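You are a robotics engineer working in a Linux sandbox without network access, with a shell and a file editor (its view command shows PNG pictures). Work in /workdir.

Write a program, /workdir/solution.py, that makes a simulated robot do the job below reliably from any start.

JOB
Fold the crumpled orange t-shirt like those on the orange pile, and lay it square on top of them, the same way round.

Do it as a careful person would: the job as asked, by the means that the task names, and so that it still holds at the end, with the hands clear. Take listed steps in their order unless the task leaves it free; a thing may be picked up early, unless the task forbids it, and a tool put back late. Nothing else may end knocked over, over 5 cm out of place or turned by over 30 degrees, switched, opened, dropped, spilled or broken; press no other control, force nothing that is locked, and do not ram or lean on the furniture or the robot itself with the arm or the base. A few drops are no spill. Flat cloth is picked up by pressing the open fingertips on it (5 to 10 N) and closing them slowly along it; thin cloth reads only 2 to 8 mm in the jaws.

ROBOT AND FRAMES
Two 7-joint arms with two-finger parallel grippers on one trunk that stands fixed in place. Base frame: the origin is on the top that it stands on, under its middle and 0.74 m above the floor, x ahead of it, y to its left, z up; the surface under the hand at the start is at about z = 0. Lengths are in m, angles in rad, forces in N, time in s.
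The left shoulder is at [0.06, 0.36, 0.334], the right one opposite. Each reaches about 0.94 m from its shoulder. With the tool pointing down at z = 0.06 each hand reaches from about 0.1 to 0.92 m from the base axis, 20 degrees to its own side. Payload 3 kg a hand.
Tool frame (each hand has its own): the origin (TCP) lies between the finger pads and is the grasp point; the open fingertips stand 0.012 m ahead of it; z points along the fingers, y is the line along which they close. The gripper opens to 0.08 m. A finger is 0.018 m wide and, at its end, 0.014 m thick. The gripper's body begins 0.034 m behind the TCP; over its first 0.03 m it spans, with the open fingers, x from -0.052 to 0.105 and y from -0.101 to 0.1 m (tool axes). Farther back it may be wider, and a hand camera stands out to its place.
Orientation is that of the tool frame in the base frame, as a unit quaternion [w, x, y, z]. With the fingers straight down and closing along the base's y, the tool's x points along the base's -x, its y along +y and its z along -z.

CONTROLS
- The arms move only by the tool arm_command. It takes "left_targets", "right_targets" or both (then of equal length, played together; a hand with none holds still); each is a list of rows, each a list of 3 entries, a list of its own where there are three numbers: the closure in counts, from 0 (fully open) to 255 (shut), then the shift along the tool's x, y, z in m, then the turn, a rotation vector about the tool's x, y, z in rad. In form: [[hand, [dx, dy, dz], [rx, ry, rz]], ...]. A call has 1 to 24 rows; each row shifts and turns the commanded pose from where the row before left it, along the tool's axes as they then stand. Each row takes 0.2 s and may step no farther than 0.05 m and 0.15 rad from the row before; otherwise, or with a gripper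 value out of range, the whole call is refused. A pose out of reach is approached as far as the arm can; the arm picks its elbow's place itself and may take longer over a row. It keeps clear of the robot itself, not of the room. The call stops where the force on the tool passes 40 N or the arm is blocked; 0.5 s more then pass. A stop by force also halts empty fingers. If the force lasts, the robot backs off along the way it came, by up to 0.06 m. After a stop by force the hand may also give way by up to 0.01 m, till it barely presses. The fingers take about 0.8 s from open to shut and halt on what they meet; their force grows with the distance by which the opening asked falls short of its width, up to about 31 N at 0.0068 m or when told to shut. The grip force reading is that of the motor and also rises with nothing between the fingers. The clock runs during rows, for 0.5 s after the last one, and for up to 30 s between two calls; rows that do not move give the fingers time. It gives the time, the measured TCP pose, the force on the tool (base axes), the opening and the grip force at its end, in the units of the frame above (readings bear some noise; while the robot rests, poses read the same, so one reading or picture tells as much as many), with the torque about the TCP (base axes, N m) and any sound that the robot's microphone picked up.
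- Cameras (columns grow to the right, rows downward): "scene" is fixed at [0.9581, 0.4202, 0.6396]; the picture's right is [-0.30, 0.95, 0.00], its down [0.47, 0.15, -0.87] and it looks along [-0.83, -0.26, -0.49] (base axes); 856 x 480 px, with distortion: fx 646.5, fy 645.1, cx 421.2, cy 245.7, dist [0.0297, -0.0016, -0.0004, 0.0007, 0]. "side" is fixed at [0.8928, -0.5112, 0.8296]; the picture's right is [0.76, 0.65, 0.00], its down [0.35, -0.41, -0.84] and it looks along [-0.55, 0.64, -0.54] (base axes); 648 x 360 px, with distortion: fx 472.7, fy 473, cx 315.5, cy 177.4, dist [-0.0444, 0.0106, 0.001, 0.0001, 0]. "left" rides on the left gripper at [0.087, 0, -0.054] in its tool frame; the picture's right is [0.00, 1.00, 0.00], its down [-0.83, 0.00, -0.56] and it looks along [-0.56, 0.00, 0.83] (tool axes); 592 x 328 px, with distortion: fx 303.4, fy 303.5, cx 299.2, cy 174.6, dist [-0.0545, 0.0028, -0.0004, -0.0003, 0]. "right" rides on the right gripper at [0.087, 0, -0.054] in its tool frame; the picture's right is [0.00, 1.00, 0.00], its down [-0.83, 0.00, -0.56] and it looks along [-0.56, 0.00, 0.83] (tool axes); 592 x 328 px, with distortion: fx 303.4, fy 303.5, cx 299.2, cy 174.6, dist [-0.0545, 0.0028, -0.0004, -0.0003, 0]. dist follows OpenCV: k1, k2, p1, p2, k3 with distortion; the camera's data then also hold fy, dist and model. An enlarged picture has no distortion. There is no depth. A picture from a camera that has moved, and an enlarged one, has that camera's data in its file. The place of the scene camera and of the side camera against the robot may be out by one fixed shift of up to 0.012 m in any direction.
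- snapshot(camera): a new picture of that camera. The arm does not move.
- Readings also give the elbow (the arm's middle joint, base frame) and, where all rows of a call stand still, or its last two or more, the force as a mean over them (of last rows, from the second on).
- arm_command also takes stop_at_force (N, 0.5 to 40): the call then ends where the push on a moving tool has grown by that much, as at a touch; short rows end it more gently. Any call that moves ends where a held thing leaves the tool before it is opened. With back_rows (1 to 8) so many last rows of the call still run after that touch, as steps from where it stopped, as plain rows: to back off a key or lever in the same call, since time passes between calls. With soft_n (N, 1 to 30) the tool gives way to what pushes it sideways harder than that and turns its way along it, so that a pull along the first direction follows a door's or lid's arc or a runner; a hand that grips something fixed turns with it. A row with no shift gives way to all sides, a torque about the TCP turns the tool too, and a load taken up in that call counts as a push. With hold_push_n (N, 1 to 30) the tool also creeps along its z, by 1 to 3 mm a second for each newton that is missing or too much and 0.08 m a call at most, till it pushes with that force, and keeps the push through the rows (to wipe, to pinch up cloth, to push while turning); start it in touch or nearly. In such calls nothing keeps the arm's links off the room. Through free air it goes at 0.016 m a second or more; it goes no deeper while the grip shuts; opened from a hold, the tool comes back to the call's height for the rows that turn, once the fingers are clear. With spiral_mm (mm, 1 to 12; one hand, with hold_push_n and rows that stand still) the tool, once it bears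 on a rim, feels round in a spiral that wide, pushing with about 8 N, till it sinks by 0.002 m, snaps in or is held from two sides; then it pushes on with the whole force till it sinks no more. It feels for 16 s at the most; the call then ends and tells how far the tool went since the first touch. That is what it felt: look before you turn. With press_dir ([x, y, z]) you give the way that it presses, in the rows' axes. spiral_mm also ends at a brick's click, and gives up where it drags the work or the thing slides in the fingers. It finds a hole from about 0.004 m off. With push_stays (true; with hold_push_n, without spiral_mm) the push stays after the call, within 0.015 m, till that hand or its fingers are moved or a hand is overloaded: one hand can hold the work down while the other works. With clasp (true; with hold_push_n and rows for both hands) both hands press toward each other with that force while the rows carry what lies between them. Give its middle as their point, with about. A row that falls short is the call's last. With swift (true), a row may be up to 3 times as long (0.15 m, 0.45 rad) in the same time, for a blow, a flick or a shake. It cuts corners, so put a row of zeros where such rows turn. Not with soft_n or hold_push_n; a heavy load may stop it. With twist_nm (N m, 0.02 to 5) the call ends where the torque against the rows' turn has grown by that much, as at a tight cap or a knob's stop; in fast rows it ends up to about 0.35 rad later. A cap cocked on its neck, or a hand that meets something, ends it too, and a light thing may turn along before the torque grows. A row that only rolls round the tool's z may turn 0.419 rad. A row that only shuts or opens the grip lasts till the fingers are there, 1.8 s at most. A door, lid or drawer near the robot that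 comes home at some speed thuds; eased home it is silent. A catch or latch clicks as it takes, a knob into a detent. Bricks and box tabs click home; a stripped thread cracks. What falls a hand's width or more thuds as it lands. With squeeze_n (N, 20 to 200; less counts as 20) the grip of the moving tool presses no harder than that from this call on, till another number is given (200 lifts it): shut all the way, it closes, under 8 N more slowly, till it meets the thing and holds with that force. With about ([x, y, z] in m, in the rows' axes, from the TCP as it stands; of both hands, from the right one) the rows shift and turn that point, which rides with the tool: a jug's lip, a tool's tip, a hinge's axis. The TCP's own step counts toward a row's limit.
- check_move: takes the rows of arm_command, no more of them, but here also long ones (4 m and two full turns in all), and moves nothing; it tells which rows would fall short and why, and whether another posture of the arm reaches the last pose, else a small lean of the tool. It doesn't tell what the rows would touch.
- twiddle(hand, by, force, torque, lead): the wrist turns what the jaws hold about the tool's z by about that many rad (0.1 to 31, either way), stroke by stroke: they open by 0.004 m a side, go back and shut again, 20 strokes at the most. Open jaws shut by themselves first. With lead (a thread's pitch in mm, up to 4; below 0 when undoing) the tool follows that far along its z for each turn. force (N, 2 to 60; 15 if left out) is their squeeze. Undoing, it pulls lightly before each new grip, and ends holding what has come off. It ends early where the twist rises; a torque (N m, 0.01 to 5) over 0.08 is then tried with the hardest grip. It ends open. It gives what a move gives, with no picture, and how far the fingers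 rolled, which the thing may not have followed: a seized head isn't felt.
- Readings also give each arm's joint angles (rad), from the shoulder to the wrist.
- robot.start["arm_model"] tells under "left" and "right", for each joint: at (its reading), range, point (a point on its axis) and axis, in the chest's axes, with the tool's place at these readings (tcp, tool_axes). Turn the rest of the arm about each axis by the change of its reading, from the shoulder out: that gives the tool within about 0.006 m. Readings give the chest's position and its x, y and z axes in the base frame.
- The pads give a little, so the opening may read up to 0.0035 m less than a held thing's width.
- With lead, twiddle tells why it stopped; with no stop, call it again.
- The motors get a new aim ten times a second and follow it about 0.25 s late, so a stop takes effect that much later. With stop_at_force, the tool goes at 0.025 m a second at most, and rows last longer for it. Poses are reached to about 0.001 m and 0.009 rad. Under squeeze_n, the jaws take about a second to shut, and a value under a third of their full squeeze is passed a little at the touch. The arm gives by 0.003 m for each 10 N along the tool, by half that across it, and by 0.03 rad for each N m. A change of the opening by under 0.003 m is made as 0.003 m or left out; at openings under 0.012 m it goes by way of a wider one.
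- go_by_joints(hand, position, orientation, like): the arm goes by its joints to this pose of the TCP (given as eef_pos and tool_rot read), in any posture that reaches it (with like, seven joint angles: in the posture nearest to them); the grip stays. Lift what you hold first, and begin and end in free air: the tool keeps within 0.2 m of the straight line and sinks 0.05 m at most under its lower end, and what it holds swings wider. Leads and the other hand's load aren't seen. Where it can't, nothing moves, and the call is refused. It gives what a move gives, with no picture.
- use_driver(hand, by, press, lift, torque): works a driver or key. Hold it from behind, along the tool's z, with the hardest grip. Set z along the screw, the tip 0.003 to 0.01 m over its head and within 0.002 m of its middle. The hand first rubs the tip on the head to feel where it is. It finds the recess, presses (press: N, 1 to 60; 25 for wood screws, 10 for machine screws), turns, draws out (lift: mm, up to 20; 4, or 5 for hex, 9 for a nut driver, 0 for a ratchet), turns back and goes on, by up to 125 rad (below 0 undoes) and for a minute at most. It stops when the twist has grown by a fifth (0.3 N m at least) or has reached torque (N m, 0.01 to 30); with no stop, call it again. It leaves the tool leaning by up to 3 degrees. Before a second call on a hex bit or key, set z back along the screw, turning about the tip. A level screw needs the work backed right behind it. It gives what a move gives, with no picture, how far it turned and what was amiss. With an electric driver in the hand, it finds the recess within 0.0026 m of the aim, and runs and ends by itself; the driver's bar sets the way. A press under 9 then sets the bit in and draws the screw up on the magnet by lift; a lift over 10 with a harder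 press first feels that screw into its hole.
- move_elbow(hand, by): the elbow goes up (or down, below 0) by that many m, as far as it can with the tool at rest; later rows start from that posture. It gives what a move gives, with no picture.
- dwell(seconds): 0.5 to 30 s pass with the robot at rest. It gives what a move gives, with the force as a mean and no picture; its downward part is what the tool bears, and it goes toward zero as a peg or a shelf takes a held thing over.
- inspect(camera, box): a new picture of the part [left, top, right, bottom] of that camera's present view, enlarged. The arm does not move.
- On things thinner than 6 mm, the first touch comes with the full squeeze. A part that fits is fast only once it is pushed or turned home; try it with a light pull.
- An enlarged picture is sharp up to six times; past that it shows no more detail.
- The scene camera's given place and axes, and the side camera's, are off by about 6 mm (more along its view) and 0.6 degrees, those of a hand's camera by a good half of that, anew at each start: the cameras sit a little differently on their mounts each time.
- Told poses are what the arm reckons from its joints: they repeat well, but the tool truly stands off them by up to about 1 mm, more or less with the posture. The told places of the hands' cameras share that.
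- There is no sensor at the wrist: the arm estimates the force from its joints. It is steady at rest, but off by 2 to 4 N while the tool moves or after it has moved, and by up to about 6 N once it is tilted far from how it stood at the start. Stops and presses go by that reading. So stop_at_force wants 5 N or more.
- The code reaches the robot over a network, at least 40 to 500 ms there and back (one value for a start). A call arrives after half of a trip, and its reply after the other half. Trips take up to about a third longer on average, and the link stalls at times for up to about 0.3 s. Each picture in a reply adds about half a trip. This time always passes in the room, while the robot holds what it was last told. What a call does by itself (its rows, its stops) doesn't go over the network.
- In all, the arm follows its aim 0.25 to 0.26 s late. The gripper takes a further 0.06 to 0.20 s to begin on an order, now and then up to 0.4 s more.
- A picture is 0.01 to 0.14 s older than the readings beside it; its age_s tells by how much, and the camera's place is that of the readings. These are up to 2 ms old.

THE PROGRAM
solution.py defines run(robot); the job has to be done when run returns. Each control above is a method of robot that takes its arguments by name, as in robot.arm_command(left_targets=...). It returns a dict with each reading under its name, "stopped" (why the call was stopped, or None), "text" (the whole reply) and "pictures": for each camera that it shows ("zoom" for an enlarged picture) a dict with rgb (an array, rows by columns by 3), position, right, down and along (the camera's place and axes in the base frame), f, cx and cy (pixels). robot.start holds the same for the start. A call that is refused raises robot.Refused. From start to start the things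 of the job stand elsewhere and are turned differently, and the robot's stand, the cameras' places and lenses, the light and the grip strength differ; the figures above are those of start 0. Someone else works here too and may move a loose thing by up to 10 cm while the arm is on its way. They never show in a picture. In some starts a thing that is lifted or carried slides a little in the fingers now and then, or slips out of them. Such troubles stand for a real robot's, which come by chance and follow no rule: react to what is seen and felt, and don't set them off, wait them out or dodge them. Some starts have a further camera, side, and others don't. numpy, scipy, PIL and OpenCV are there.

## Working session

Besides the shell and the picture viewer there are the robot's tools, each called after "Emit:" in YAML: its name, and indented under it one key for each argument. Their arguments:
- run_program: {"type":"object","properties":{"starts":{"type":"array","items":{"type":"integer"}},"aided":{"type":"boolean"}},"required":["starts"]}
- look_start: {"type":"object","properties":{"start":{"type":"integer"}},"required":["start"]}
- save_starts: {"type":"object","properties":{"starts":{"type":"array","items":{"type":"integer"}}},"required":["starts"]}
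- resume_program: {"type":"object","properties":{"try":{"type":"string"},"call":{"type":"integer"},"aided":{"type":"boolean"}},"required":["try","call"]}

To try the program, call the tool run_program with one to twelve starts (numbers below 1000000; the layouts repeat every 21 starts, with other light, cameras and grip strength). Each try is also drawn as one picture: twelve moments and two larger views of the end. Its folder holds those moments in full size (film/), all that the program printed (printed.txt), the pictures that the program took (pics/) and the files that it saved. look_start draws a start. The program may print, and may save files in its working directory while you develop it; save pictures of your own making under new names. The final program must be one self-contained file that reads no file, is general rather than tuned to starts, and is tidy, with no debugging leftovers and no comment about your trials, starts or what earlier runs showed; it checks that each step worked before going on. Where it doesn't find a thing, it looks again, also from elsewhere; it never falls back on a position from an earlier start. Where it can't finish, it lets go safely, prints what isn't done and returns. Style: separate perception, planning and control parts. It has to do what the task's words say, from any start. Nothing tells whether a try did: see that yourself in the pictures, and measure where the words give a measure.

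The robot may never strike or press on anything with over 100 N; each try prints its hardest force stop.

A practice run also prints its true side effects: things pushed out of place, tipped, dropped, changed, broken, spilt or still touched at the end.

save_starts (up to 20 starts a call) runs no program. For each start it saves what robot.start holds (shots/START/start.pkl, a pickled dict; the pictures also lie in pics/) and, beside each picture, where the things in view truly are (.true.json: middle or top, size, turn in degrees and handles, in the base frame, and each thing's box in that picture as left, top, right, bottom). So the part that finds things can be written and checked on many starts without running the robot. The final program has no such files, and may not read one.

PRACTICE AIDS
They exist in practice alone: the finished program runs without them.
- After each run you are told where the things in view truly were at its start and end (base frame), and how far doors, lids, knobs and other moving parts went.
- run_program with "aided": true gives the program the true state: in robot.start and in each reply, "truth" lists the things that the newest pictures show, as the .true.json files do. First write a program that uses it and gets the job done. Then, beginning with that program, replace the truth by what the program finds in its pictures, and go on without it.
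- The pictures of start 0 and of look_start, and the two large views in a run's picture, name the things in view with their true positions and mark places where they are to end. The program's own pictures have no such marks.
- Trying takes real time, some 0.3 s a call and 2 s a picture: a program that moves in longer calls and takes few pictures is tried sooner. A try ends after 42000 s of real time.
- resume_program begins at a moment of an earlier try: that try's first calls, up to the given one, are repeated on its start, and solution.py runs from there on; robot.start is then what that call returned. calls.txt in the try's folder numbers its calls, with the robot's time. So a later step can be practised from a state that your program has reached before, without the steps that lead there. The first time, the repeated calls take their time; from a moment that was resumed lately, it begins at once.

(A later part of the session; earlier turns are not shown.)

Emit:
run_program:
  starts: [1,2,3,4,5,6,7,8,9,10,11,20]

```text
start 1: the program ran to its end; ended at 16 s after 10 calls; force stops 1, the hardest at 40 N; side effects: none; picture: runs/004_start1/film.png
truly, at the start (base frame, m): orange t-shirt middle [0.399, 0.113, 0.032], its own corners (two of the hem, then the upper outer ends) [[0.347, 0.146, 0.002], [0.405, 0.096, 0.001], [0.415, 0.002, 0.007], [0.343, 0.063, 0.013]], the middle of its top edge [0.416, -0.008, 0.004], 19% lying open; folded orange t-shirt middle [0.369, 0.478, 0.031], turned 91.0 degrees; folded orange t-shirt middle [0.371, 0.486, 0.01], turned 89.0 degrees
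truly, at the end (base frame, m): orange t-shirt middle [0.399, 0.113, 0.032], its own corners (two of the hem, then the upper outer ends) [[0.347, 0.146, 0.002], [0.405, 0.096, 0.001], [0.415, 0.002, 0.007], [0.343, 0.063, 0.013]], the middle of its top edge [0.416, -0.008, 0.004], 19% lying open
al=14.3 t=5.1 l: p=[0.4199, 0.4002, 0.5201] F=[1.2, 1.7, 1.2] w=0.08 gf=0.1 r: p=[0.5464, -0.3011, 0.1494] F=[0.1, -0.6, 0.0] w=0.08 gf=0.0 []
low real=18.5 t=6.6 l: p=[0.4198, 0.4002, 0.5201] F=[1.2, 1.2, 1.2] w=0.08 gf=0.1 r: p=[0.5503, -0.3001, 0.0201] F=[1.9, -2.0, -0.4] w=0.08 gf=0.1 []
stopped: stopped in row 9 (right hand): the force on the tool passed its limit at 40 N (the readings are from after the stop); the commanded pose is now the measured one
press+shut real=27.9 t=10.3 l: p=[0.4198, 0.4002, 0.5201] F=[1.2, 0.9, 1.0] w=0.08 gf=0.1 r: p=[0.5499, -0.2997, 0.0125] F=[0.7, 0.1, -0.8] w=0.0019 gf=0.1 []
clock: 10.3
left_eef_pos: [0.4198, 0.4002, 0.5201]
left_tool_rot: [-0.292, 0.001, 0.956, -0.001]
left_wrist_force: [1.2, 0.9, 1.0]
left_mean force: [1.21, 1.22, 1.23]
left_moment: [0.09, -0.08, 0.14]
left_width: 0.08
left_gripper_force: 0.1
left_joint angles: [-0.084, -0.195, 0.003, 1.772, -0.052, 2.157, -0.098]
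left_elbow: [0.08, 0.361, 0.6597]
right_eef_pos: [0.5499, -0.2997, 0.0125]
right_tool_rot: [-0.003, 0.0, 1.0, 0.0]
right_wrist_force: [0.7, 0.1, -0.8]
right_mean force: [0.23, -0.14, 4.4]
right_moment: [0.21, 0.07, -0.01]
right_width: 0.0019
right_gripper_force: 0.1
right_joint angles: [0.15, 0.511, -0.021, 2.365, 0.042, 0.269, 0.091]
right_elbow: [0.2841, -0.3278, 0.5691]
right joints allow a turn about the tool's z of: [2.793, -4.538]
chest position: [0.0002, 0.0001, 0.3341]
chest axes: [[1.0, 0.0, 0.0], [0.0, 1.0, 0.0], [0.0, 0.0, 1.0]]
stops so far: 1, the hardest at 40 N
stopped in row 9 (right hand): the force on the tool passed its limit at 40 N (the readings are from after the stop); the commanded pose is now the measured one
up real=31.8 t=11.6 l: p=[0.4198, 0.4001, 0.5201] F=[1.8, 1.8, 1.8] w=0.08 gf=0.0 r: p=[0.5494, -0.2997, 0.0993] F=[0.8, -0.6, -0.6] w=0.0 gf=30.5 []
open real=36.0 t=13.3 l: p=[0.4198, 0.4002, 0.5201] F=[1.7, 1.9, 1.8] w=0.08 gf=0.1 r: p=[0.5497, -0.3, 0.0993] F=[0.8, -0.5, -0.5] w=0.08 gf=0.0 []
swift real=42.8 t=15.7 l: p=[0.4198, 0.4001, 0.5201] F=[1.8, 1.9, 2.1] w=0.08 gf=0.0 r: p=[0.4494, -0.1003, 0.701] F=[0.5, -0.2, 1.0] w=0.08 gf=0.0 []
{'stopped': None, 'text': 'right hand would fall short: row 1, 2 (row 1: the arm is stretched; short by 0.163 m and 0.0 rad; another posture of the arm reaches the last pose)', 'right hand would fall short': 'row 1, 2 (row 1: the arm is stretched; short by 0.163 m and 0.0 rad; another posture of the arm reaches the last pose)', 'pictures': {}}
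wall 1798639735.7502484

start 2: the program ran to its end; ended at 17 s after 10 calls; force stops 0; side effects: none; picture: runs/004_start2/film.png
truly, at the start (base frame, m): orange t-shirt middle [0.361, 0.187, 0.032], its own corners (two of the hem, then the upper outer ends) [[0.305, 0.213, 0.002], [0.368, 0.172, 0.001], [0.391, 0.079, 0.007], [0.311, 0.131, 0.013]], the middle of its top edge [0.392, 0.07, 0.004], 19% lying open; folded orange t-shirt middle [0.369, 0.578, 0.031], turned 91.0 degrees; folded orange t-shirt middle [0.371, 0.586, 0.01], turned 89.0 degrees
truly, at the end (base frame, m): orange t-shirt middle [0.361, 0.187, 0.032], its own corners (two of the hem, then the upper outer ends) [[0.305, 0.213, 0.002], [0.368, 0.172, 0.001], [0.391, 0.079, 0.007], [0.311, 0.131, 0.013]], the middle of its top edge [0.392, 0.07, 0.004], 19% lying open
wall 1798639698.2000735
2
look real=6.4 t=2.4 l: p=[0.4201, 0.3994, 0.5201] F=[0.4, 0.5, 0.0] w=0.08 gf=0.0 r: p=[0.4193, -0.1002, 0.5201] F=[-0.3, -0.2, 0.1] w=0.08 gf=0.1 []
variant 1
above real=18.1 t=5.8 l: p=[0.4202, 0.3993, 0.5201] F=[0.9, 1.4, 0.4] w=0.08 gf=0.0 r: p=[0.5495, -0.3007, 0.1497] F=[-1.5, 1.2, -1.0] w=0.08 gf=0.0 []
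low real=24.0 t=7.3 l: p=[0.42, 0.3995, 0.5201] F=[0.5, 1.8, 0.5] w=0.08 gf=0.0 r: p=[0.55, -0.3, 0.0198] F=[-1.2, 1.4, 1.1] w=0.08 gf=0.1 []
press+shut real=34.6 t=11.3 l: p=[0.42, 0.3994, 0.5201] F=[0.6, 1.8, 0.3] w=0.08 gf=0.0 r: p=[0.55, -0.3003, 0.0125] F=[-4.1, 0.7, 5.9] w=0.0 gf=34.2 []
clock: 11.3
left_eef_pos: [0.42, 0.3994, 0.5201]
left_tool_rot: [-0.294, -0.001, 0.956, 0.001]
left_wrist_force: [0.6, 1.8, 0.3]
left_mean force: [0.51, 1.78, 0.41]
left_moment: [-0.23, 0.13, 0.08]
left_width: 0.08
left_gripper_force: 0.0
left_joint angles: [-0.291, -0.195, 0.188, 1.77, -0.037, 2.159, -0.127]
left_elbow: [0.0821, 0.3499, 0.66]
right_eef_pos: [0.55, -0.3003, 0.0125]
right_tool_rot: [0.0, 0.002, 1.0, 0.0]
right_wrist_force: [-4.1, 0.7, 5.9]
right_mean force: [-2.75, 0.64, 3.95]
right_moment: [-0.13, -0.16, 0.02]
right_width: 0.0
right_gripper_force: 34.2
right_joint angles: [0.503, 0.546, -0.302, 2.342, 0.527, 0.312, -0.258]
right_elbow: [0.2748, -0.2699, 0.563]
right joints allow a turn about the tool's z of: [2.793, -4.538]
chest position: [0.0002, 0.0002, 0.3339]
chest axes: [[1.0, 0.0, 0.0001], [0.0, 1.0, -0.0001], [-0.0001, 0.0001, 1.0]]
up real=39.6 t=12.6 l: p=[0.4201, 0.3994, 0.52] F=[0.4, 1.9, 0.6] w=0.08 gf=0.0 r: p=[0.5492, -0.2997, 0.0984] F=[-0.9, 0.7, -1.1] w=0.0 gf=34.3 []
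open real=44.5 t=14.3 l: p=[0.4201, 0.3994, 0.52] F=[0.5, 1.9, 0.7] w=0.08 gf=0.1 r: p=[0.55, -0.2996, 0.0979] F=[-0.6, 0.5, -0.6] w=0.0795 gf=0.1 []
swift real=51.9 t=16.7 l: p=[0.4204, 0.3996, 0.5202] F=[-1.1, 1.0, -0.4] w=0.08 gf=0.1 r: p=[0.4501, -0.1008, 0.7008] F=[-0.8, 2.0, -1.2] w=0.0795 gf=0.1 []
{'stopped': None, 'text': 'right hand would fall short: row 1, 2 (row 1: the arm is stretched; short by 0.164 m and 0.0 rad; another posture of the arm reaches the last pose)', 'right hand would fall short': 'row 1, 2 (row 1: the arm is stretched; short by 0.164 m and 0.0 rad; another posture of the arm reaches the last pose)', 'pictures': {}}
wall 1798639752.684484

start 3: the program ran to its end; ended at 14 s after 11 calls; force stops 0; side effects: none; picture: runs/004_start3/film.png
truly, at the start (base frame, m): orange t-shirt middle [0.347, -0.057, 0.032], its own corners (two of the hem, then the upper outer ends) [[0.316, -0.003, 0.002], [0.343, -0.074, 0.001], [0.307, -0.162, 0.007], [0.273, -0.073, 0.013]], the middle of its top edge [0.303, -0.171, 0.004], 19% lying open; folded orange t-shirt middle [0.369, 0.378, 0.031], turned 91.0 degrees
truly, at the end (base frame, m): orange t-shirt middle [0.347, -0.057, 0.032], its own corners (two of the hem, then the upper outer ends) [[0.316, -0.003, 0.002], [0.343, -0.074, 0.001], [0.307, -0.162, 0.007], [0.273, -0.073, 0.013]], the middle of its top edge [0.303, -0.171, 0.004], 19% lying open
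wall 1798639694.8042698
2
look real=7.4 t=2.4 l: p=[0.4197, 0.4003, 0.5203] F=[0.8, -0.4, -0.6] w=0.08 gf=0.0 r: p=[0.4199, -0.0998, 0.5201] F=[-1.1, -0.7, -1.7] w=0.08 gf=0.1 []
variant 0
above real=15.4 t=4.7 l: p=[0.4198, 0.4001, 0.5203] F=[0.6, 0.0, -0.1] w=0.08 gf=0.0 r: p=[0.5494, -0.3008, 0.15] F=[-1.9, -1.3, 0.3] w=0.08 gf=0.0 []
low real=18.8 t=6.0 l: p=[0.4198, 0.4002, 0.5203] F=[0.6, 0.3, 0.3] w=0.08 gf=0.1 r: p=[0.5514, -0.3004, 0.02] F=[-1.2, -0.1, 0.5] w=0.08 gf=0.0 []
press real=23.9 t=7.5 l: p=[0.4197, 0.4002, 0.5203] F=[0.4, 0.2, 0.4] w=0.08 gf=0.1 r: p=[0.5512, -0.3002, 0.0125] F=[-2.6, -0.1, 5.5] w=0.08 gf=0.0 []
clock: 7.5
left_eef_pos: [0.4197, 0.4002, 0.5203]
left_tool_rot: [-0.292, 0.001, 0.956, 0.001]
left_wrist_force: [0.4, 0.2, 0.4]
left_mean force: [0.44, 0.26, 0.42]
left_moment: [-0.22, 0.02, -0.28]
left_width: 0.08
left_gripper_force: 0.1
left_joint angles: [0.068, -0.197, -0.127, 1.77, -0.066, 2.159, -0.073]
left_elbow: [0.079, 0.3688, 0.6601]
right_eef_pos: [0.5512, -0.3002, 0.0125]
right_tool_rot: [0.0, -0.001, 1.0, 0.0]
right_wrist_force: [-2.6, -0.1, 5.5]
right_mean force: [-1.6, -0.11, 2.32]
right_moment: [0.07, 0.0, 0.18]
right_width: 0.08
right_gripper_force: 0.0
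right_joint angles: [0.087, 0.515, 0.026, 2.365, -0.049, 0.264, 0.154]
right_elbow: [0.2862, -0.3378, 0.569]
right joints allow a turn about the tool's z of: [2.793, -4.538]
chest position: [-0.0, 0.0001, 0.334]
chest axes: [[1.0, 0.0, 0.0001], [0.0, 1.0, 0.0], [-0.0001, 0.0, 1.0]]
shut real=28.8 t=9.2 l: p=[0.4197, 0.4002, 0.5203] F=[0.5, 0.2, 0.4] w=0.08 gf=0.1 r: p=[0.551, -0.2994, 0.0124] F=[-4.4, 2.8, 5.0] w=0.0 gf=28.3 []
up real=31.7 t=10.3 l: p=[0.4198, 0.4001, 0.5202] F=[1.0, 0.3, 0.0] w=0.08 gf=0.1 r: p=[0.5502, -0.301, 0.0985] F=[-0.9, -0.3, -1.7] w=0.0 gf=28.9 []
open real=35.3 t=11.8 l: p=[0.4198, 0.4002, 0.5203] F=[1.0, 0.3, 0.1] w=0.08 gf=0.1 r: p=[0.5504, -0.3009, 0.0983] F=[-0.9, -0.5, -1.7] w=0.08 gf=0.0 []
swift real=41.4 t=13.9 l: p=[0.4198, 0.4, 0.5203] F=[1.1, 0.3, 0.1] w=0.08 gf=0.0 r: p=[0.4498, -0.099, 0.6998] F=[-0.7, 0.7, 0.0] w=0.08 gf=0.0 []
{'stopped': None, 'text': 'right hand would fall short: row 1, 2 (row 1: the arm is stretched; short by 0.163 m and 0.0 rad; another posture of the arm reaches the last pose)', 'right hand would fall short': 'row 1, 2 (row 1: the arm is stretched; short by 0.163 m and 0.0 rad; another posture of the arm reaches the last pose)', 'pictures': {}}
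wall 1798639737.2630548

start 4: the program ran to its end; ended at 15 s after 11 calls; force stops 0; side effects: none; picture: runs/004_start4/film.png
truly, at the start (base frame, m): orange t-shirt middle [0.304, -0.042, 0.032], its own corners (two of the hem, then the upper outer ends) [[0.279, 0.014, 0.002], [0.299, -0.059, 0.001], [0.255, -0.143, 0.007], [0.229, -0.052, 0.013]], the middle of its top edge [0.25, -0.151, 0.004], 19% lying open
truly, at the end (base frame, m): orange t-shirt middle [0.304, -0.042, 0.032], its own corners (two of the hem, then the upper outer ends) [[0.279, 0.014, 0.002], [0.299, -0.059, 0.001], [0.255, -0.143, 0.007], [0.229, -0.052, 0.013]], the middle of its top edge [0.25, -0.151, 0.004], 19% lying open
wall 1798639660.012051
2
look real=7.6 t=2.8 l: p=[0.4202, 0.3997, 0.5201] F=[1.5, 2.0, 1.4] w=0.0799 gf=0.0 r: p=[0.4195, -0.0998, 0.5198] F=[1.5, -1.0, -0.4] w=0.0799 gf=0.0 []
variant 0
above real=16.0 t=5.2 l: p=[0.4202, 0.3999, 0.52] F=[0.9, 1.0, 1.8] w=0.0799 gf=0.1 r: p=[0.5489, -0.2994, 0.1497] F=[1.2, -0.3, 0.4] w=0.0799 gf=0.0 []
low real=20.7 t=6.5 l: p=[0.4202, 0.3999, 0.52] F=[1.0, 1.6, 1.2] w=0.0799 gf=0.1 r: p=[0.5509, -0.3006, 0.0199] F=[0.7, -0.1, 0.8] w=0.0799 gf=0.0 []
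press real=25.8 t=8.1 l: p=[0.4202, 0.4, 0.52] F=[0.9, 1.3, 1.1] w=0.0799 gf=0.0 r: p=[0.5516, -0.3007, 0.0127] F=[-3.0, -0.7, 6.7] w=0.0797 gf=0.1 []
clock: 8.1
left_eef_pos: [0.4202, 0.4, 0.52]
left_tool_rot: [-0.292, 0.0, 0.956, 0.001]
left_wrist_force: [0.9, 1.3, 1.1]
left_mean force: [0.95, 1.42, 1.08]
left_moment: [-0.13, -0.11, 0.21]
left_width: 0.0799
left_gripper_force: 0.0
left_joint angles: [0.005, -0.194, -0.072, 1.77, -0.061, 2.157, -0.079]
left_elbow: [0.0801, 0.366, 0.6598]
right_eef_pos: [0.5516, -0.3007, 0.0127]
right_tool_rot: [-0.002, 0.003, 1.0, 0.0]
right_wrist_force: [-3.0, -0.7, 6.7]
right_mean force: [-1.22, -0.08, 3.15]
right_moment: [0.27, -0.17, 0.49]
right_width: 0.0797
right_gripper_force: 0.1
right_joint angles: [0.061, 0.515, 0.045, 2.361, -0.084, 0.271, 0.187]
right_elbow: [0.2869, -0.3422, 0.5681]
right joints allow a turn about the tool's z of: [2.793, -4.538]
chest position: [0.0001, -0.0001, 0.334]
chest axes: [[1.0, 0.0, 0.0001], [0.0, 1.0, 0.0], [-0.0001, 0.0, 1.0]]
shut real=30.3 t=9.6 l: p=[0.4202, 0.4, 0.52] F=[0.4, 1.2, 1.3] w=0.0799 gf=0.1 r: p=[0.5504, -0.3018, 0.0124] F=[-2.8, -5.9, 7.6] w=0.0 gf=18.5 []
up real=33.9 t=10.8 l: p=[0.4202, 0.3998, 0.52] F=[1.0, 1.2, 1.5] w=0.0799 gf=0.1 r: p=[0.5496, -0.2987, 0.0976] F=[0.3, -1.2, 0.4] w=0.0 gf=18.1 []
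open real=39.5 t=12.6 l: p=[0.4202, 0.4, 0.52] F=[1.1, 1.0, 1.6] w=0.0799 gf=0.0 r: p=[0.5497, -0.2987, 0.0976] F=[0.4, -1.1, 0.4] w=0.0799 gf=0.1 []
swift real=45.4 t=14.8 l: p=[0.4204, 0.3999, 0.5202] F=[1.7, 1.9, 2.0] w=0.0799 gf=0.2 r: p=[0.4475, -0.1012, 0.6998] F=[-0.1, -0.8, -0.3] w=0.0799 gf=0.0 []
{'stopped': None, 'text': 'right hand would fall short: row 1, 2 (row 1: the arm is stretched; short by 0.161 m and 0.0 rad; another posture of the arm reaches the last pose)', 'right hand would fall short': 'row 1, 2 (row 1: the arm is stretched; short by 0.161 m and 0.0 rad; another posture of the arm reaches the last pose)', 'pictures': {}}
wall 1798639706.6461005

start 5: the program ran to its end; ended at 14 s after 10 calls; force stops 0; side effects: none; picture: runs/004_start5/film.png
truly, at the start (base frame, m): orange t-shirt middle [0.305, 0.063, 0.032], its own corners (two of the hem, then the upper outer ends) [[0.254, 0.099, 0.002], [0.309, 0.047, 0.001], [0.314, -0.049, 0.007], [0.246, 0.017, 0.013]], the middle of its top edge [0.315, -0.058, 0.004], 19% lying open; folded orange t-shirt middle [0.319, 0.478, 0.031], turned 91.0 degrees; folded orange t-shirt middle [0.321, 0.486, 0.01], turned 89.0 degrees
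truly, at the end (base frame, m): orange t-shirt middle [0.305, 0.063, 0.032], its own corners (two of the hem, then the upper outer ends) [[0.254, 0.099, 0.002], [0.309, 0.047, 0.001], [0.314, -0.049, 0.007], [0.246, 0.017, 0.013]], the middle of its top edge [0.315, -0.058, 0.004], 19% lying open
wall 1798639660.239618
2
look real=5.7 t=2.0 l: p=[0.4201, 0.3999, 0.5198] F=[-1.3, -1.0, -1.0] w=0.08 gf=0.0 r: p=[0.4199, -0.1, 0.5194] F=[0.9, 1.3, 0.4] w=0.08 gf=0.1 []
variant 1
above real=13.6 t=4.2 l: p=[0.4201, 0.3998, 0.5199] F=[-1.3, -0.1, -1.0] w=0.08 gf=0.0 r: p=[0.5493, -0.3009, 0.1513] F=[-2.7, 1.6, 2.1] w=0.08 gf=0.0 []
low real=16.7 t=5.5 l: p=[0.4201, 0.4, 0.5198] F=[-1.1, -0.2, -0.7] w=0.08 gf=0.1 r: p=[0.5504, -0.2995, 0.0189] F=[-2.3, 1.3, 1.8] w=0.08 gf=0.0 []
press+shut real=27.1 t=8.8 l: p=[0.4201, 0.4, 0.5198] F=[-1.1, -0.1, -0.7] w=0.08 gf=0.0 r: p=[0.5502, -0.3003, 0.0122] F=[-4.0, -0.2, 7.1] w=0.0 gf=20.4 []
clock: 8.8
left_eef_pos: [0.4201, 0.4, 0.5198]
left_tool_rot: [-0.294, 0.0, 0.956, -0.001]
left_wrist_force: [-1.1, -0.1, -0.7]
left_mean force: [-1.15, -0.16, -0.72]
left_moment: [0.02, -0.1, 0.0]
left_width: 0.08
left_gripper_force: 0.0
left_joint angles: [-0.178, -0.192, 0.087, 1.768, -0.044, 2.159, -0.11]
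left_elbow: [0.0808, 0.3569, 0.66]
right_eef_pos: [0.5502, -0.3003, 0.0122]
right_tool_rot: [-0.001, 0.001, 1.0, 0.0]
right_wrist_force: [-4.0, -0.2, 7.1]
right_mean force: [-2.47, 1.27, 3.24]
right_moment: [-0.36, -0.34, -0.09]
right_width: 0.0
right_gripper_force: 20.4
right_joint angles: [0.18, 0.515, -0.045, 2.367, 0.084, 0.265, 0.063]
right_elbow: [0.284, -0.323, 0.5691]
right joints allow a turn about the tool's z of: [2.793, -4.538]
chest position: [-0.0001, -0.0, 0.3342]
chest axes: [[1.0, 0.0, 0.0001], [0.0, 1.0, -0.0001], [-0.0001, 0.0001, 1.0]]
up real=30.3 t=9.8 l: p=[0.4202, 0.3999, 0.5198] F=[-1.1, 0.0, -0.4] w=0.08 gf=0.0 r: p=[0.5494, -0.2984, 0.0986] F=[-2.4, 0.7, 0.6] w=0.0 gf=20.8 []
open real=34.0 t=11.3 l: p=[0.4201, 0.4, 0.5198] F=[-1.1, 0.0, -0.5] w=0.08 gf=0.0 r: p=[0.5496, -0.2984, 0.0982] F=[-2.3, 0.7, 0.8] w=0.08 gf=0.0 []
swift real=42.2 t=13.4 l: p=[0.4202, 0.3999, 0.5198] F=[-0.2, 0.5, -0.3] w=0.08 gf=0.1 r: p=[0.45, -0.0986, 0.6995] F=[-1.7, 0.7, -0.2] w=0.08 gf=0.0 []
{'stopped': None, 'text': 'right hand would fall short: row 1, 2 (row 1: the arm is stretched; short by 0.162 m and 0.0 rad; another posture of the arm reaches the last pose)', 'right hand would fall short': 'row 1, 2 (row 1: the arm is stretched; short by 0.162 m and 0.0 rad; another posture of the arm reaches the last pose)', 'pictures': {}}
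wall 1798639703.3552947

start 6: the program ran to its end; ended at 14 s after 10 calls; force stops 1, the hardest at 40 N; side effects: none; picture: runs/004_start6/film.png
truly, at the start (base frame, m): orange t-shirt middle [0.329, -0.033, 0.032], its own corners (two of the hem, then the upper outer ends) [[0.288, 0.012, 0.002], [0.33, -0.051, 0.001], [0.315, -0.145, 0.007], [0.261, -0.066, 0.013]], the middle of its top edge [0.313, -0.154, 0.004], 19% lying open; folded orange t-shirt middle [0.369, 0.378, 0.031], turned 91.0 degrees; folded orange t-shirt middle [0.371, 0.386, 0.01], turned 89.0 degrees
truly, at the end (base frame, m): orange t-shirt middle [0.329, -0.033, 0.032], its own corners (two of the hem, then the upper outer ends) [[0.288, 0.012, 0.002], [0.33, -0.051, 0.001], [0.315, -0.145, 0.007], [0.261, -0.066, 0.013]], the middle of its top edge [0.313, -0.154, 0.004], 19% lying open
e real=13.0 t=4.3 l: p=[0.4194, 0.3995, 0.5197] F=[1.6, 1.5, 3.3] w=0.08 gf=0.0 r: p=[0.5481, -0.3014, 0.1499] F=[-1.3, 0.4, 0.6] w=0.08 gf=0.1 []
low real=16.3 t=5.6 l: p=[0.4195, 0.3996, 0.5197] F=[0.9, 1.9, 2.5] w=0.08 gf=0.1 r: p=[0.5512, -0.3004, 0.0197] F=[0.9, 0.3, -0.4] w=0.08 gf=0.0 []
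stopped: stopped in row 7 (right hand): the force on the tool passed its limit at 40 N (the readings are from after the stop); the commanded pose is now the measured one
press+shut real=24.9 t=8.4 l: p=[0.4195, 0.3996, 0.5197] F=[0.9, 1.8, 2.4] w=0.08 gf=0.0 r: p=[0.5509, -0.3005, 0.0124] F=[-1.1, 0.1, 0.1] w=0.0269 gf=0.1 []
clock: 8.4
left_eef_pos: [0.4195, 0.3996, 0.5197]
left_tool_rot: [-0.294, 0.002, 0.956, -0.001]
left_wrist_force: [0.9, 1.8, 2.4]
left_mean force: [0.95, 1.9, 2.47]
left_moment: [-0.15, -0.22, 0.06]
left_width: 0.08
left_gripper_force: 0.0
left_joint angles: [-0.035, -0.194, -0.038, 1.77, -0.056, 2.159, -0.091]
left_elbow: [0.0799, 0.3642, 0.6601]
right_eef_pos: [0.5509, -0.3005, 0.0124]
right_tool_rot: [-0.001, 0.0, 1.0, 0.0]
right_wrist_force: [-1.1, 0.1, 0.1]
right_mean force: [-1.9, 0.33, 3.69]
right_moment: [0.05, -0.18, -0.11]
right_width: 0.0269
right_gripper_force: 0.1
right_joint angles: [0.079, 0.513, 0.031, 2.363, -0.061, 0.265, 0.166]
right_elbow: [0.286, -0.34, 0.5689]
right joints allow a turn about the tool's z of: [2.793, -4.538]
chest position: [0.0002, 0.0, 0.334]
chest axes: [[1.0, 0.0, 0.0], [0.0, 1.0, 0.0], [0.0, 0.0, 1.0]]
stops so far: 1, the hardest at 40 N
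stopped in row 7 (right hand): the force on the tool passed its limit at 40 N (the readings are from after the stop); the commanded pose is now the measured one
up real=28.1 t=9.5 l: p=[0.4195, 0.3995, 0.5197] F=[1.0, 1.7, 1.2] w=0.08 gf=0.0 r: p=[0.55, -0.2997, 0.1002] F=[-0.8, 0.6, -0.5] w=0.0 gf=24.9 []
open real=33.4 t=11.2 l: p=[0.4195, 0.3996, 0.5197] F=[0.9, 1.7, 1.2] w=0.08 gf=0.0 r: p=[0.5502, -0.2997, 0.1001] F=[-0.8, 0.7, -0.5] w=0.08 gf=0.0 []
swift real=41.9 t=13.5 l: p=[0.4195, 0.3997, 0.5197] F=[0.8, 0.4, 2.1] w=0.08 gf=0.1 r: p=[0.4497, -0.1004, 0.7003] F=[-1.6, 0.5, -0.3] w=0.08 gf=0.0 []
{'stopped': None, 'text': 'right hand would fall short: row 1, 2 (row 1: the arm is stretched; short by 0.162 m and 0.0 rad; another posture of the arm reaches the last pose)', 'right hand would fall short': 'row 1, 2 (row 1: the arm is stretched; short by 0.162 m and 0.0 rad; another posture of the arm reaches the last pose)', 'pictures': {}}
wall 1798639737.195001

start 7: the program ran to its end; ended at 12 s after 11 calls; force stops 0; side effects: none; picture: runs/004_start7/film.png
truly, at the start (base frame, m): orange t-shirt middle [0.393, 0.106, 0.032], its own corners (two of the hem, then the upper outer ends) [[0.371, 0.164, 0.002], [0.387, 0.09, 0.001], [0.338, 0.008, 0.007], [0.318, 0.101, 0.013]], the middle of its top edge [0.332, 0.0, 0.004], 19% lying open; folded orange t-shirt middle [0.369, 0.478, 0.031], turned 91.0 degrees; folded orange t-shirt middle [0.371, 0.486, 0.01], turned 89.0 degrees
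truly, at the end (base frame, m): orange t-shirt middle [0.393, 0.106, 0.032], its own corners (two of the hem, then the upper outer ends) [[0.371, 0.164, 0.002], [0.387, 0.09, 0.001], [0.338, 0.008, 0.007], [0.318, 0.101, 0.013]], the middle of its top edge [0.332, 0.0, 0.004], 19% lying open
wall 1798639659.925375
2
look real=4.6 t=1.8 l: p=[0.4198, 0.4004, 0.5208] F=[0.3, -0.1, -0.8] w=0.08 gf=0.1 r: p=[0.4195, -0.0998, 0.5202] F=[0.3, -1.4, 3.0] w=0.08 gf=0.1 []
variant 0
above real=11.6 t=3.6 l: p=[0.42, 0.4003, 0.5203] F=[-0.8, -1.0, -0.7] w=0.08 gf=0.1 r: p=[0.5468, -0.3013, 0.1499] F=[1.0, 0.7, 0.2] w=0.08 gf=0.1 []
low real=14.4 t=4.7 l: p=[0.42, 0.4004, 0.5204] F=[-0.5, 0.1, -0.1] w=0.08 gf=0.1 r: p=[0.5497, -0.3017, 0.0195] F=[-0.1, 0.3, 1.3] w=0.08 gf=0.1 []
press real=18.5 t=6.1 l: p=[0.42, 0.4004, 0.5204] F=[-0.5, 0.0, 0.0] w=0.08 gf=0.1 r: p=[0.5496, -0.3019, 0.0129] F=[0.4, -0.4, 1.2] w=0.08 gf=0.0 []
clock: 6.1
left_eef_pos: [0.42, 0.4004, 0.5204]
left_tool_rot: [-0.292, -0.001, 0.956, 0.0]
left_wrist_force: [-0.5, 0.0, 0.0]
left_mean force: [-0.55, 0.02, 0.01]
left_moment: [-0.01, 0.0, -0.09]
left_width: 0.08
left_gripper_force: 0.1
left_joint angles: [-0.208, -0.195, 0.113, 1.77, -0.044, 2.155, -0.115]
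left_elbow: [0.0799, 0.3549, 0.66]
right_eef_pos: [0.5496, -0.3019, 0.0129]
right_tool_rot: [-0.003, 0.001, 1.0, -0.001]
right_wrist_force: [0.4, -0.4, 1.2]
right_mean force: [-0.04, 0.03, 1.0]
right_moment: [0.04, -0.06, -0.06]
right_width: 0.08
right_gripper_force: 0.0
right_joint angles: [0.166, 0.511, -0.037, 2.367, 0.063, 0.272, 0.075]
right_elbow: [0.2841, -0.3261, 0.5691]
right joints allow a turn about the tool's z of: [2.793, -4.538]
chest position: [0.0, 0.0001, 0.3339]
chest axes: [[1.0, 0.0, 0.0], [0.0, 1.0, 0.0], [0.0, 0.0, 1.0]]
shut real=23.5 t=7.7 l: p=[0.4199, 0.4004, 0.5204] F=[-0.5, 0.0, 0.0] w=0.08 gf=0.0 r: p=[0.5495, -0.3019, 0.0127] F=[-1.5, -0.9, 6.3] w=0.0 gf=31.3 []
up real=26.0 t=8.6 l: p=[0.42, 0.4004, 0.5204] F=[-0.4, -0.2, -0.6] w=0.08 gf=0.1 r: p=[0.5497, -0.3002, 0.0983] F=[-0.8, 0.4, 0.5] w=0.0 gf=31.6 []
open real=29.3 t=10.0 l: p=[0.42, 0.4004, 0.5204] F=[-0.3, -0.2, -0.6] w=0.08 gf=0.1 r: p=[0.5498, -0.3002, 0.0981] F=[-0.8, 0.3, 0.6] w=0.08 gf=0.0 []
swift real=34.6 t=12.1 l: p=[0.42, 0.4004, 0.5204] F=[-0.2, -0.4, 1.3] w=0.08 gf=0.2 r: p=[0.4526, -0.0975, 0.6989] F=[-0.3, 0.6, 0.6] w=0.08 gf=0.1 []
{'stopped': None, 'text': 'right hand would fall short: row 1, 2 (row 1: the arm is stretched; short by 0.167 m and 0.0 rad; another posture of the arm reaches the last pose)', 'right hand would fall short': 'row 1, 2 (row 1: the arm is stretched; short by 0.167 m and 0.0 rad; another posture of the arm reaches the last pose)', 'pictures': {}}
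wall 1798639695.842043

start 8: the program ran to its end; ended at 12 s after 10 calls; force stops 0; side effects: none; picture: runs/004_start8/film.png
truly, at the start (base frame, m): orange t-shirt middle [0.298, 0.077, 0.032], its own corners (two of the hem, then the upper outer ends) [[0.249, 0.114, 0.002], [0.302, 0.06, 0.001], [0.304, -0.035, 0.007], [0.238, 0.032, 0.013]], the middle of its top edge [0.304, -0.045, 0.004], 19% lying open; folded orange t-shirt middle [0.369, 0.478, 0.031], turned 91.0 degrees; folded orange t-shirt middle [0.371, 0.486, 0.01], turned 89.0 degrees
truly, at the end (base frame, m): orange t-shirt middle [0.298, 0.077, 0.032], its own corners (two of the hem, then the upper outer ends) [[0.249, 0.114, 0.002], [0.302, 0.06, 0.001], [0.304, -0.035, 0.007], [0.238, 0.032, 0.013]], the middle of its top edge [0.304, -0.045, 0.004], 19% lying open
wall 1798639696.4833639
2
look real=5.2 t=2.0 l: p=[0.4191, 0.4001, 0.5198] F=[-0.3, 0.3, 1.1] w=0.0801 gf=0.1 r: p=[0.4193, -0.1004, 0.52] F=[-2.5, -0.3, -0.8] w=0.0801 gf=0.0 []
variant 1
above real=11.8 t=3.8 l: p=[0.4197, 0.3995, 0.5205] F=[-0.2, 0.2, 0.4] w=0.0801 gf=0.1 r: p=[0.5479, -0.3001, 0.1491] F=[0.1, 0.8, -1.0] w=0.0801 gf=0.1 []
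low real=14.7 t=4.9 l: p=[0.4195, 0.3995, 0.5204] F=[-0.1, 0.3, 0.4] w=0.0801 gf=0.1 r: p=[0.5499, -0.2999, 0.0197] F=[-0.2, 0.8, -0.1] w=0.0801 gf=0.1 []
press+shut real=21.5 t=7.5 l: p=[0.4194, 0.3995, 0.5204] F=[0.0, 0.4, 0.5] w=0.0801 gf=0.0 r: p=[0.5501, -0.3014, 0.0125] F=[-2.1, -2.3, 6.3] w=0.0 gf=31.3 []
clock: 7.5
left_eef_pos: [0.4194, 0.3995, 0.5204]
left_tool_rot: [-0.291, 0.002, 0.957, -0.002]
left_wrist_force: [0.0, 0.4, 0.5]
left_mean force: [-0.06, 0.32, 0.43]
left_moment: [0.1, 0.03, 0.29]
left_width: 0.0801
left_gripper_force: 0.0
left_joint angles: [-0.068, -0.197, -0.01, 1.772, -0.052, 2.155, -0.096]
left_elbow: [0.0789, 0.3619, 0.66]
right_eef_pos: [0.5501, -0.3014, 0.0125]
right_tool_rot: [-0.002, 0.002, 1.0, 0.0]
right_wrist_force: [-2.1, -2.3, 6.3]
right_mean force: [-1.44, -0.59, 3.46]
right_moment: [0.03, -0.09, 0.25]
right_width: 0.0
right_gripper_force: 31.3
right_joint angles: [0.155, 0.513, -0.028, 2.367, 0.054, 0.267, 0.082]
right_elbow: [0.285, -0.327, 0.5692]
right joints allow a turn about the tool's z of: [2.793, -4.538]
chest position: [0.0001, 0.0001, 0.3341]
chest axes: [[1.0, 0.0, 0.0001], [0.0, 1.0, -0.0001], [-0.0001, 0.0001, 1.0]]
up real=25.2 t=8.4 l: p=[0.4195, 0.3995, 0.5204] F=[0.3, 0.9, 0.7] w=0.0801 gf=0.2 r: p=[0.549, -0.299, 0.0971] F=[-0.2, -0.2, 0.0] w=0.0 gf=30.5 []
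open real=28.7 t=9.8 l: p=[0.4195, 0.3995, 0.5204] F=[0.3, 0.9, 0.8] w=0.0801 gf=0.1 r: p=[0.5495, -0.2989, 0.0972] F=[-0.7, 0.1, -0.5] w=0.0798 gf=0.0 []
swift real=34.3 t=11.9 l: p=[0.4198, 0.3999, 0.5205] F=[0.1, 1.4, -0.3] w=0.0801 gf=0.1 r: p=[0.4506, -0.1001, 0.6999] F=[-1.5, -0.3, -1.9] w=0.0798 gf=0.1 []
{'stopped': None, 'text': 'right hand would fall short: row 1, 2 (row 1: the arm is stretched; short by 0.164 m and 0.0 rad; another posture of the arm reaches the last pose)', 'right hand would fall short': 'row 1, 2 (row 1: the arm is stretched; short by 0.164 m and 0.0 rad; another posture of the arm reaches the last pose)', 'pictures': {}}
wall 1798639731.4502833

start 9: the program ran to its end; ended at 16 s after 11 calls; force stops 0; side effects: none; picture: runs/004_start9/film.png
truly, at the start (base frame, m): orange t-shirt middle [0.315, -0.044, 0.032], its own corners (two of the hem, then the upper outer ends) [[0.274, 0.002, 0.002], [0.315, -0.061, 0.001], [0.298, -0.155, 0.007], [0.246, -0.075, 0.013]], the middle of its top edge [0.295, -0.164, 0.004], 19% lying open; folded orange t-shirt middle [0.369, 0.378, 0.031], turned 91.0 degrees; folded orange t-shirt middle [0.371, 0.386, 0.01], turned 89.0 degrees
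truly, at the end (base frame, m): orange t-shirt middle [0.315, -0.044, 0.032], its own corners (two of the hem, then the upper outer ends) [[0.274, 0.002, 0.002], [0.315, -0.061, 0.001], [0.298, -0.155, 0.007], [0.246, -0.075, 0.013]], the middle of its top edge [0.295, -0.164, 0.004], 19% lying open
all 1798639695.820071
2
look real=5.3 t=2.2 l: p=[0.4199, 0.4001, 0.5202] F=[-1.2, -1.1, -0.9] w=0.0801 gf=0.1 r: p=[0.4192, -0.1002, 0.5197] F=[1.7, -1.6, 0.2] w=0.0801 gf=0.2 []
variant 0
above real=14.6 t=5.2 l: p=[0.42, 0.3999, 0.5199] F=[-0.6, -1.7, 0.0] w=0.0801 gf=0.1 r: p=[0.549, -0.2991, 0.1489] F=[1.2, -0.6, 0.9] w=0.0801 gf=0.1 []
low real=20.1 t=6.8 l: p=[0.42, 0.4002, 0.5199] F=[-0.3, -1.3, -0.6] w=0.0801 gf=0.0 r: p=[0.5509, -0.3002, 0.0199] F=[0.7, -1.0, 0.7] w=0.0801 gf=0.0 []
press real=24.7 t=8.6 l: p=[0.4201, 0.4, 0.5199] F=[-0.2, -1.2, -0.5] w=0.0801 gf=0.0 r: p=[0.5511, -0.3006, 0.0133] F=[1.5, -0.6, 3.3] w=0.0801 gf=0.1 []
clock: 8.6
left_eef_pos: [0.4201, 0.4, 0.5199]
left_tool_rot: [-0.292, 0.001, 0.956, 0.0]
left_wrist_force: [-0.2, -1.2, -0.5]
left_mean force: [-0.28, -1.32, -0.49]
left_moment: [0.29, -0.12, 0.19]
left_width: 0.0801
left_gripper_force: 0.0
left_joint angles: [0.03, -0.195, -0.094, 1.77, -0.063, 2.157, -0.079]
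left_elbow: [0.0799, 0.3669, 0.66]
right_eef_pos: [0.5511, -0.3006, 0.0133]
right_tool_rot: [-0.004, -0.001, 1.0, 0.002]
right_wrist_force: [1.5, -0.6, 3.3]
right_mean force: [1.27, -0.72, 2.41]
right_moment: [0.13, 0.17, 0.04]
right_width: 0.0801
right_gripper_force: 0.1
right_joint angles: [0.072, 0.511, 0.038, 2.361, -0.056, 0.276, 0.157]
right_elbow: [0.286, -0.341, 0.569]
right joints allow a turn about the tool's z of: [2.793, -4.538]
chest position: [-0.0, -0.0001, 0.3339]
chest axes: [[1.0, 0.0, 0.0], [0.0, 1.0, 0.0], [0.0, 0.0, 1.0]]
shut real=29.4 t=10.4 l: p=[0.4201, 0.4, 0.5199] F=[-0.3, -1.3, -0.5] w=0.0801 gf=0.1 r: p=[0.551, -0.3005, 0.0121] F=[1.0, -0.4, 3.2] w=0.0 gf=15.3 []
up real=33.8 t=11.7 l: p=[0.4201, 0.4, 0.5199] F=[0.1, -1.2, -0.5] w=0.0801 gf=0.1 r: p=[0.5484, -0.2998, 0.1003] F=[1.9, -0.6, 1.2] w=0.0 gf=14.6 []
open real=37.5 t=13.4 l: p=[0.4201, 0.4, 0.5199] F=[0.1, -1.1, -0.8] w=0.0801 gf=0.2 r: p=[0.5489, -0.2999, 0.0998] F=[2.0, -0.3, 0.5] w=0.0798 gf=0.0 []
swift real=43.6 t=15.7 l: p=[0.4201, 0.3999, 0.5199] F=[-0.1, -0.3, 0.2] w=0.0801 gf=0.1 r: p=[0.4506, -0.0991, 0.6999] F=[1.2, -0.6, -0.1] w=0.0798 gf=0.0 []
{'stopped': None, 'text': 'right hand would fall short: row 1, 2 (row 1: the arm is stretched; short by 0.163 m and 0.0 rad; another posture of the arm reaches the last pose)', 'right hand would fall short': 'row 1, 2 (row 1: the arm is stretched; short by 0.163 m and 0.0 rad; another posture of the arm reaches the last pose)', 'pictures': {}}
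wall 1798639741.7704763

start 10: the program ran to its end; ended at 13 s after 11 calls; force stops 1, the hardest at 40 N; side effects: none; picture: runs/004_start10/film.png
truly, at the start (base frame, m): orange t-shirt middle [0.301, 0.055, 0.032], its own corners (two of the hem, then the upper outer ends) [[0.254, 0.095, 0.002], [0.304, 0.037, 0.001], [0.3, -0.058, 0.007], [0.238, 0.013, 0.013]], the middle of its top edge [0.3, -0.067, 0.004], 19% lying open; folded orange t-shirt middle [0.319, 0.378, 0.031], turned 91.0 degrees; folded orange t-shirt middle [0.321, 0.386, 0.01], turned 89.0 degrees
truly, at the end (base frame, m): orange t-shirt middle [0.301, 0.055, 0.032], its own corners (two of the hem, then the upper outer ends) [[0.254, 0.095, 0.002], [0.304, 0.037, 0.001], [0.3, -0.058, 0.007], [0.238, 0.013, 0.013]], the middle of its top edge [0.3, -0.067, 0.004], 19% lying open
wall 1798639657.6924481
2
look real=5.5 t=2.0 l: p=[0.4196, 0.3997, 0.5199] F=[2.2, 0.6, -1.6] w=0.0799 gf=0.1 r: p=[0.4199, -0.1005, 0.5198] F=[0.3, 2.5, -3.9] w=0.0799 gf=0.0 []
variant 3
above real=12.6 t=3.8 l: p=[0.4199, 0.3998, 0.5199] F=[1.9, -0.1, 0.4] w=0.0799 gf=0.1 r: p=[0.5475, -0.2982, 0.1488] F=[2.0, 0.9, -0.1] w=0.0799 gf=0.2 []
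low real=15.8 t=5.0 l: p=[0.4199, 0.3999, 0.5198] F=[1.4, -0.7, 0.8] w=0.0799 gf=0.0 r: p=[0.5512, -0.3007, 0.0203] F=[0.8, -0.6, -1.9] w=0.0799 gf=0.1 []
pos real=18.7 t=5.8 l: p=[0.4199, 0.3999, 0.5198] F=[1.4, -0.6, 0.7] w=0.0799 gf=0.0 r: p=[0.5502, -0.2994, 0.0124] F=[-0.7, -1.5, 3.5] w=0.0799 gf=0.1 []
stopped: stopped in row 4 (right hand): the force on the tool passed its limit at 40 N (the readings are from after the stop); the commanded pose is now the measured one
shut real=25.1 t=8.0 l: p=[0.4199, 0.3999, 0.5198] F=[1.6, -0.6, 0.9] w=0.0799 gf=0.1 r: p=[0.5516, -0.301, 0.0126] F=[0.8, 0.1, -1.8] w=0.0459 gf=0.1 []
up real=29.0 t=9.5 l: p=[0.4199, 0.3998, 0.5198] F=[2.0, -1.0, 0.8] w=0.0799 gf=0.0 r: p=[0.5492, -0.3013, 0.0997] F=[0.9, 0.0, -0.4] w=0.0 gf=17.5 []
open real=32.4 t=10.9 l: p=[0.42, 0.3999, 0.5198] F=[2.0, -1.0, 0.8] w=0.0799 gf=0.0 r: p=[0.5492, -0.3013, 0.0996] F=[0.8, 0.0, -0.4] w=0.0799 gf=0.0 []
swift real=39.1 t=13.1 l: p=[0.42, 0.4, 0.5198] F=[2.5, -0.2, 0.6] w=0.0799 gf=0.1 r: p=[0.4523, -0.0994, 0.7009] F=[1.9, 0.4, 1.1] w=0.0799 gf=0.1 []
{'stopped': None, 'text': 'right hand would fall short: row 1, 2 (row 1: the arm is stretched; short by 0.165 m and 0.0 rad; another posture of the arm reaches the last pose)', 'right hand would fall short': 'row 1, 2 (row 1: the arm is stretched; short by 0.165 m and 0.0 rad; another posture of the arm reaches the last pose)', 'pictures': {}}
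wall 1798639697.350883

start 11: the program ran to its end; ended at 16 s after 11 calls; force stops 0; side effects: none; picture: runs/004_start11/film.png
truly, at the start (base frame, m): orange t-shirt middle [0.315, -0.112, 0.032], its own corners (two of the hem, then the upper outer ends) [[0.284, -0.058, 0.002], [0.311, -0.129, 0.001], [0.275, -0.217, 0.007], [0.241, -0.128, 0.013]], the middle of its top edge [0.271, -0.225, 0.004], 19% lying open; folded orange t-shirt middle [0.319, 0.328, 0.031], turned 91.0 degrees; folded orange t-shirt middle [0.321, 0.336, 0.01], turned 89.0 degrees
truly, at the end (base frame, m): orange t-shirt middle [0.315, -0.112, 0.032], its own corners (two of the hem, then the upper outer ends) [[0.284, -0.058, 0.002], [0.311, -0.129, 0.001], [0.275, -0.217, 0.007], [0.241, -0.128, 0.013]], the middle of its top edge [0.271, -0.225, 0.004], 19% lying open
wall 1798639657.6900175
2
look real=6.4 t=2.5 l: p=[0.4195, 0.4, 0.5203] F=[0.9, -0.6, 1.9] w=0.08 gf=0.1 r: p=[0.4204, -0.0995, 0.5204] F=[-0.7, -1.0, -1.9] w=0.08 gf=0.1 []
variant 3
above real=16.2 t=5.0 l: p=[0.4199, 0.3996, 0.5198] F=[3.4, -2.0, 1.8] w=0.08 gf=0.0 r: p=[0.5475, -0.2982, 0.1485] F=[0.5, 0.3, 0.1] w=0.08 gf=0.0 []
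low real=19.3 t=6.3 l: p=[0.4197, 0.3997, 0.5198] F=[2.5, -1.3, 0.1] w=0.08 gf=0.1 r: p=[0.5503, -0.3002, 0.0196] F=[-1.0, 0.7, -1.1] w=0.08 gf=0.1 []
pos real=22.8 t=7.2 l: p=[0.4197, 0.3996, 0.5198] F=[2.6, -1.6, 0.1] w=0.08 gf=0.0 r: p=[0.5501, -0.3001, 0.0118] F=[-2.6, 2.3, 2.6] w=0.08 gf=0.0 []
shut real=31.7 t=10.5 l: p=[0.4196, 0.3997, 0.5198] F=[2.5, -1.3, 0.3] w=0.08 gf=0.0 r: p=[0.5514, -0.3005, 0.0119] F=[-1.5, -1.4, 4.9] w=0.0 gf=17.6 []
up real=35.7 t=11.8 l: p=[0.4197, 0.3995, 0.5198] F=[1.8, -2.1, 0.9] w=0.08 gf=0.1 r: p=[0.5499, -0.2998, 0.0979] F=[-3.3, 0.9, -0.2] w=0.0 gf=17.9 []
open real=40.8 t=13.5 l: p=[0.4197, 0.3997, 0.5198] F=[1.8, -2.1, 1.1] w=0.08 gf=0.0 r: p=[0.55, -0.2999, 0.0977] F=[-3.2, 0.8, -0.1] w=0.0796 gf=0.0 []
swift real=46.0 t=15.6 l: p=[0.4197, 0.3996, 0.5198] F=[1.8, 1.8, 1.7] w=0.08 gf=0.1 r: p=[0.4517, -0.1018, 0.7014] F=[-0.1, -0.3, -1.1] w=0.0796 gf=0.1 []
{'stopped': None, 'text': 'right hand would fall short: row 1, 2 (row 1: the arm is stretched; short by 0.165 m and 0.0 rad; another posture of the arm reaches the last pose)', 'right hand would fall short': 'row 1, 2 (row 1: the arm is stretched; short by 0.165 m and 0.0 rad; another posture of the arm reaches the last pose)', 'pictures': {}}
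wall 1798639704.5661652

start 20: the program ran to its end; ended at 16 s after 11 calls; force stops 0; side effects: none; picture: runs/004_start20/film.png
truly, at the start (base frame, m): orange t-shirt middle [0.258, 0.169, 0.032], its own corners (two of the hem, then the upper outer ends) [[0.203, 0.195, 0.002], [0.265, 0.153, 0.001], [0.286, 0.06, 0.007], [0.208, 0.113, 0.013]], the middle of its top edge [0.288, 0.051, 0.004], 19% lying open; folded orange t-shirt middle [0.269, 0.528, 0.031], turned 91.0 degrees; folded orange t-shirt middle [0.271, 0.536, 0.01], turned 89.0 degrees
truly, at the end (base frame, m): orange t-shirt middle [0.258, 0.169, 0.032], its own corners (two of the hem, then the upper outer ends) [[0.203, 0.195, 0.002], [0.265, 0.153, 0.001], [0.286, 0.06, 0.007], [0.208, 0.113, 0.013]], the middle of its top edge [0.288, 0.051, 0.004], 19% lying open
wall 1798639659.409824
2
look real=5.3 t=2.0 l: p=[0.4206, 0.4001, 0.52] F=[-0.6, -1.8, -1.5] w=0.08 gf=0.1 r: p=[0.4202, -0.1001, 0.5202] F=[0.7, 0.6, -1.1] w=0.08 gf=0.0 []
variant 3
above real=12.4 t=4.1 l: p=[0.4205, 0.4001, 0.5203] F=[0.5, -2.0, -2.2] w=0.08 gf=0.0 r: p=[0.5478, -0.3008, 0.1511] F=[0.3, -0.3, -0.5] w=0.08 gf=0.0 []
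low real=15.4 t=5.3 l: p=[0.4205, 0.4002, 0.5202] F=[-0.9, -2.3, -2.5] w=0.08 gf=0.1 r: p=[0.5505, -0.3002, 0.0193] F=[-0.3, -0.4, -0.2] w=0.08 gf=0.0 []
pos real=20.2 t=6.2 l: p=[0.4204, 0.4001, 0.5202] F=[-1.0, -2.5, -2.7] w=0.08 gf=0.0 r: p=[0.551, -0.3003, 0.0126] F=[-2.1, 1.2, 6.2] w=0.0798 gf=0.0 []
shut real=31.0 t=9.7 l: p=[0.4204, 0.4002, 0.5202] F=[-0.9, -2.1, -2.8] w=0.08 gf=0.1 r: p=[0.5515, -0.2999, 0.0123] F=[-3.5, -0.3, 9.6] w=0.0 gf=28.0 []
up real=36.9 t=11.6 l: p=[0.4205, 0.4001, 0.5202] F=[-0.8, -1.9, -1.8] w=0.08 gf=0.1 r: p=[0.5513, -0.2994, 0.0972] F=[0.6, -1.2, -1.7] w=0.0 gf=28.6 []
open real=42.8 t=13.7 l: p=[0.4205, 0.4002, 0.5202] F=[-1.0, -2.0, -1.7] w=0.08 gf=0.1 r: p=[0.5512, -0.3003, 0.0971] F=[1.0, -0.9, -1.3] w=0.08 gf=0.0 []
swift real=47.8 t=15.8 l: p=[0.4205, 0.4001, 0.5201] F=[-0.3, -0.7, -1.9] w=0.08 gf=0.1 r: p=[0.451, -0.0993, 0.7005] F=[0.6, -0.6, -2.0] w=0.08 gf=0.0 []
{'stopped': None, 'text': 'right hand would fall short: row 1, 2 (row 1: the arm is stretched; short by 0.164 m and 0.0 rad; another posture of the arm reaches the last pose)', 'right hand would fall short': 'row 1, 2 (row 1: the arm is stretched; short by 0.164 m and 0.0 rad; another posture of the arm reaches the last pose)', 'pictures': {}}
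wall 1798639708.1618261
```

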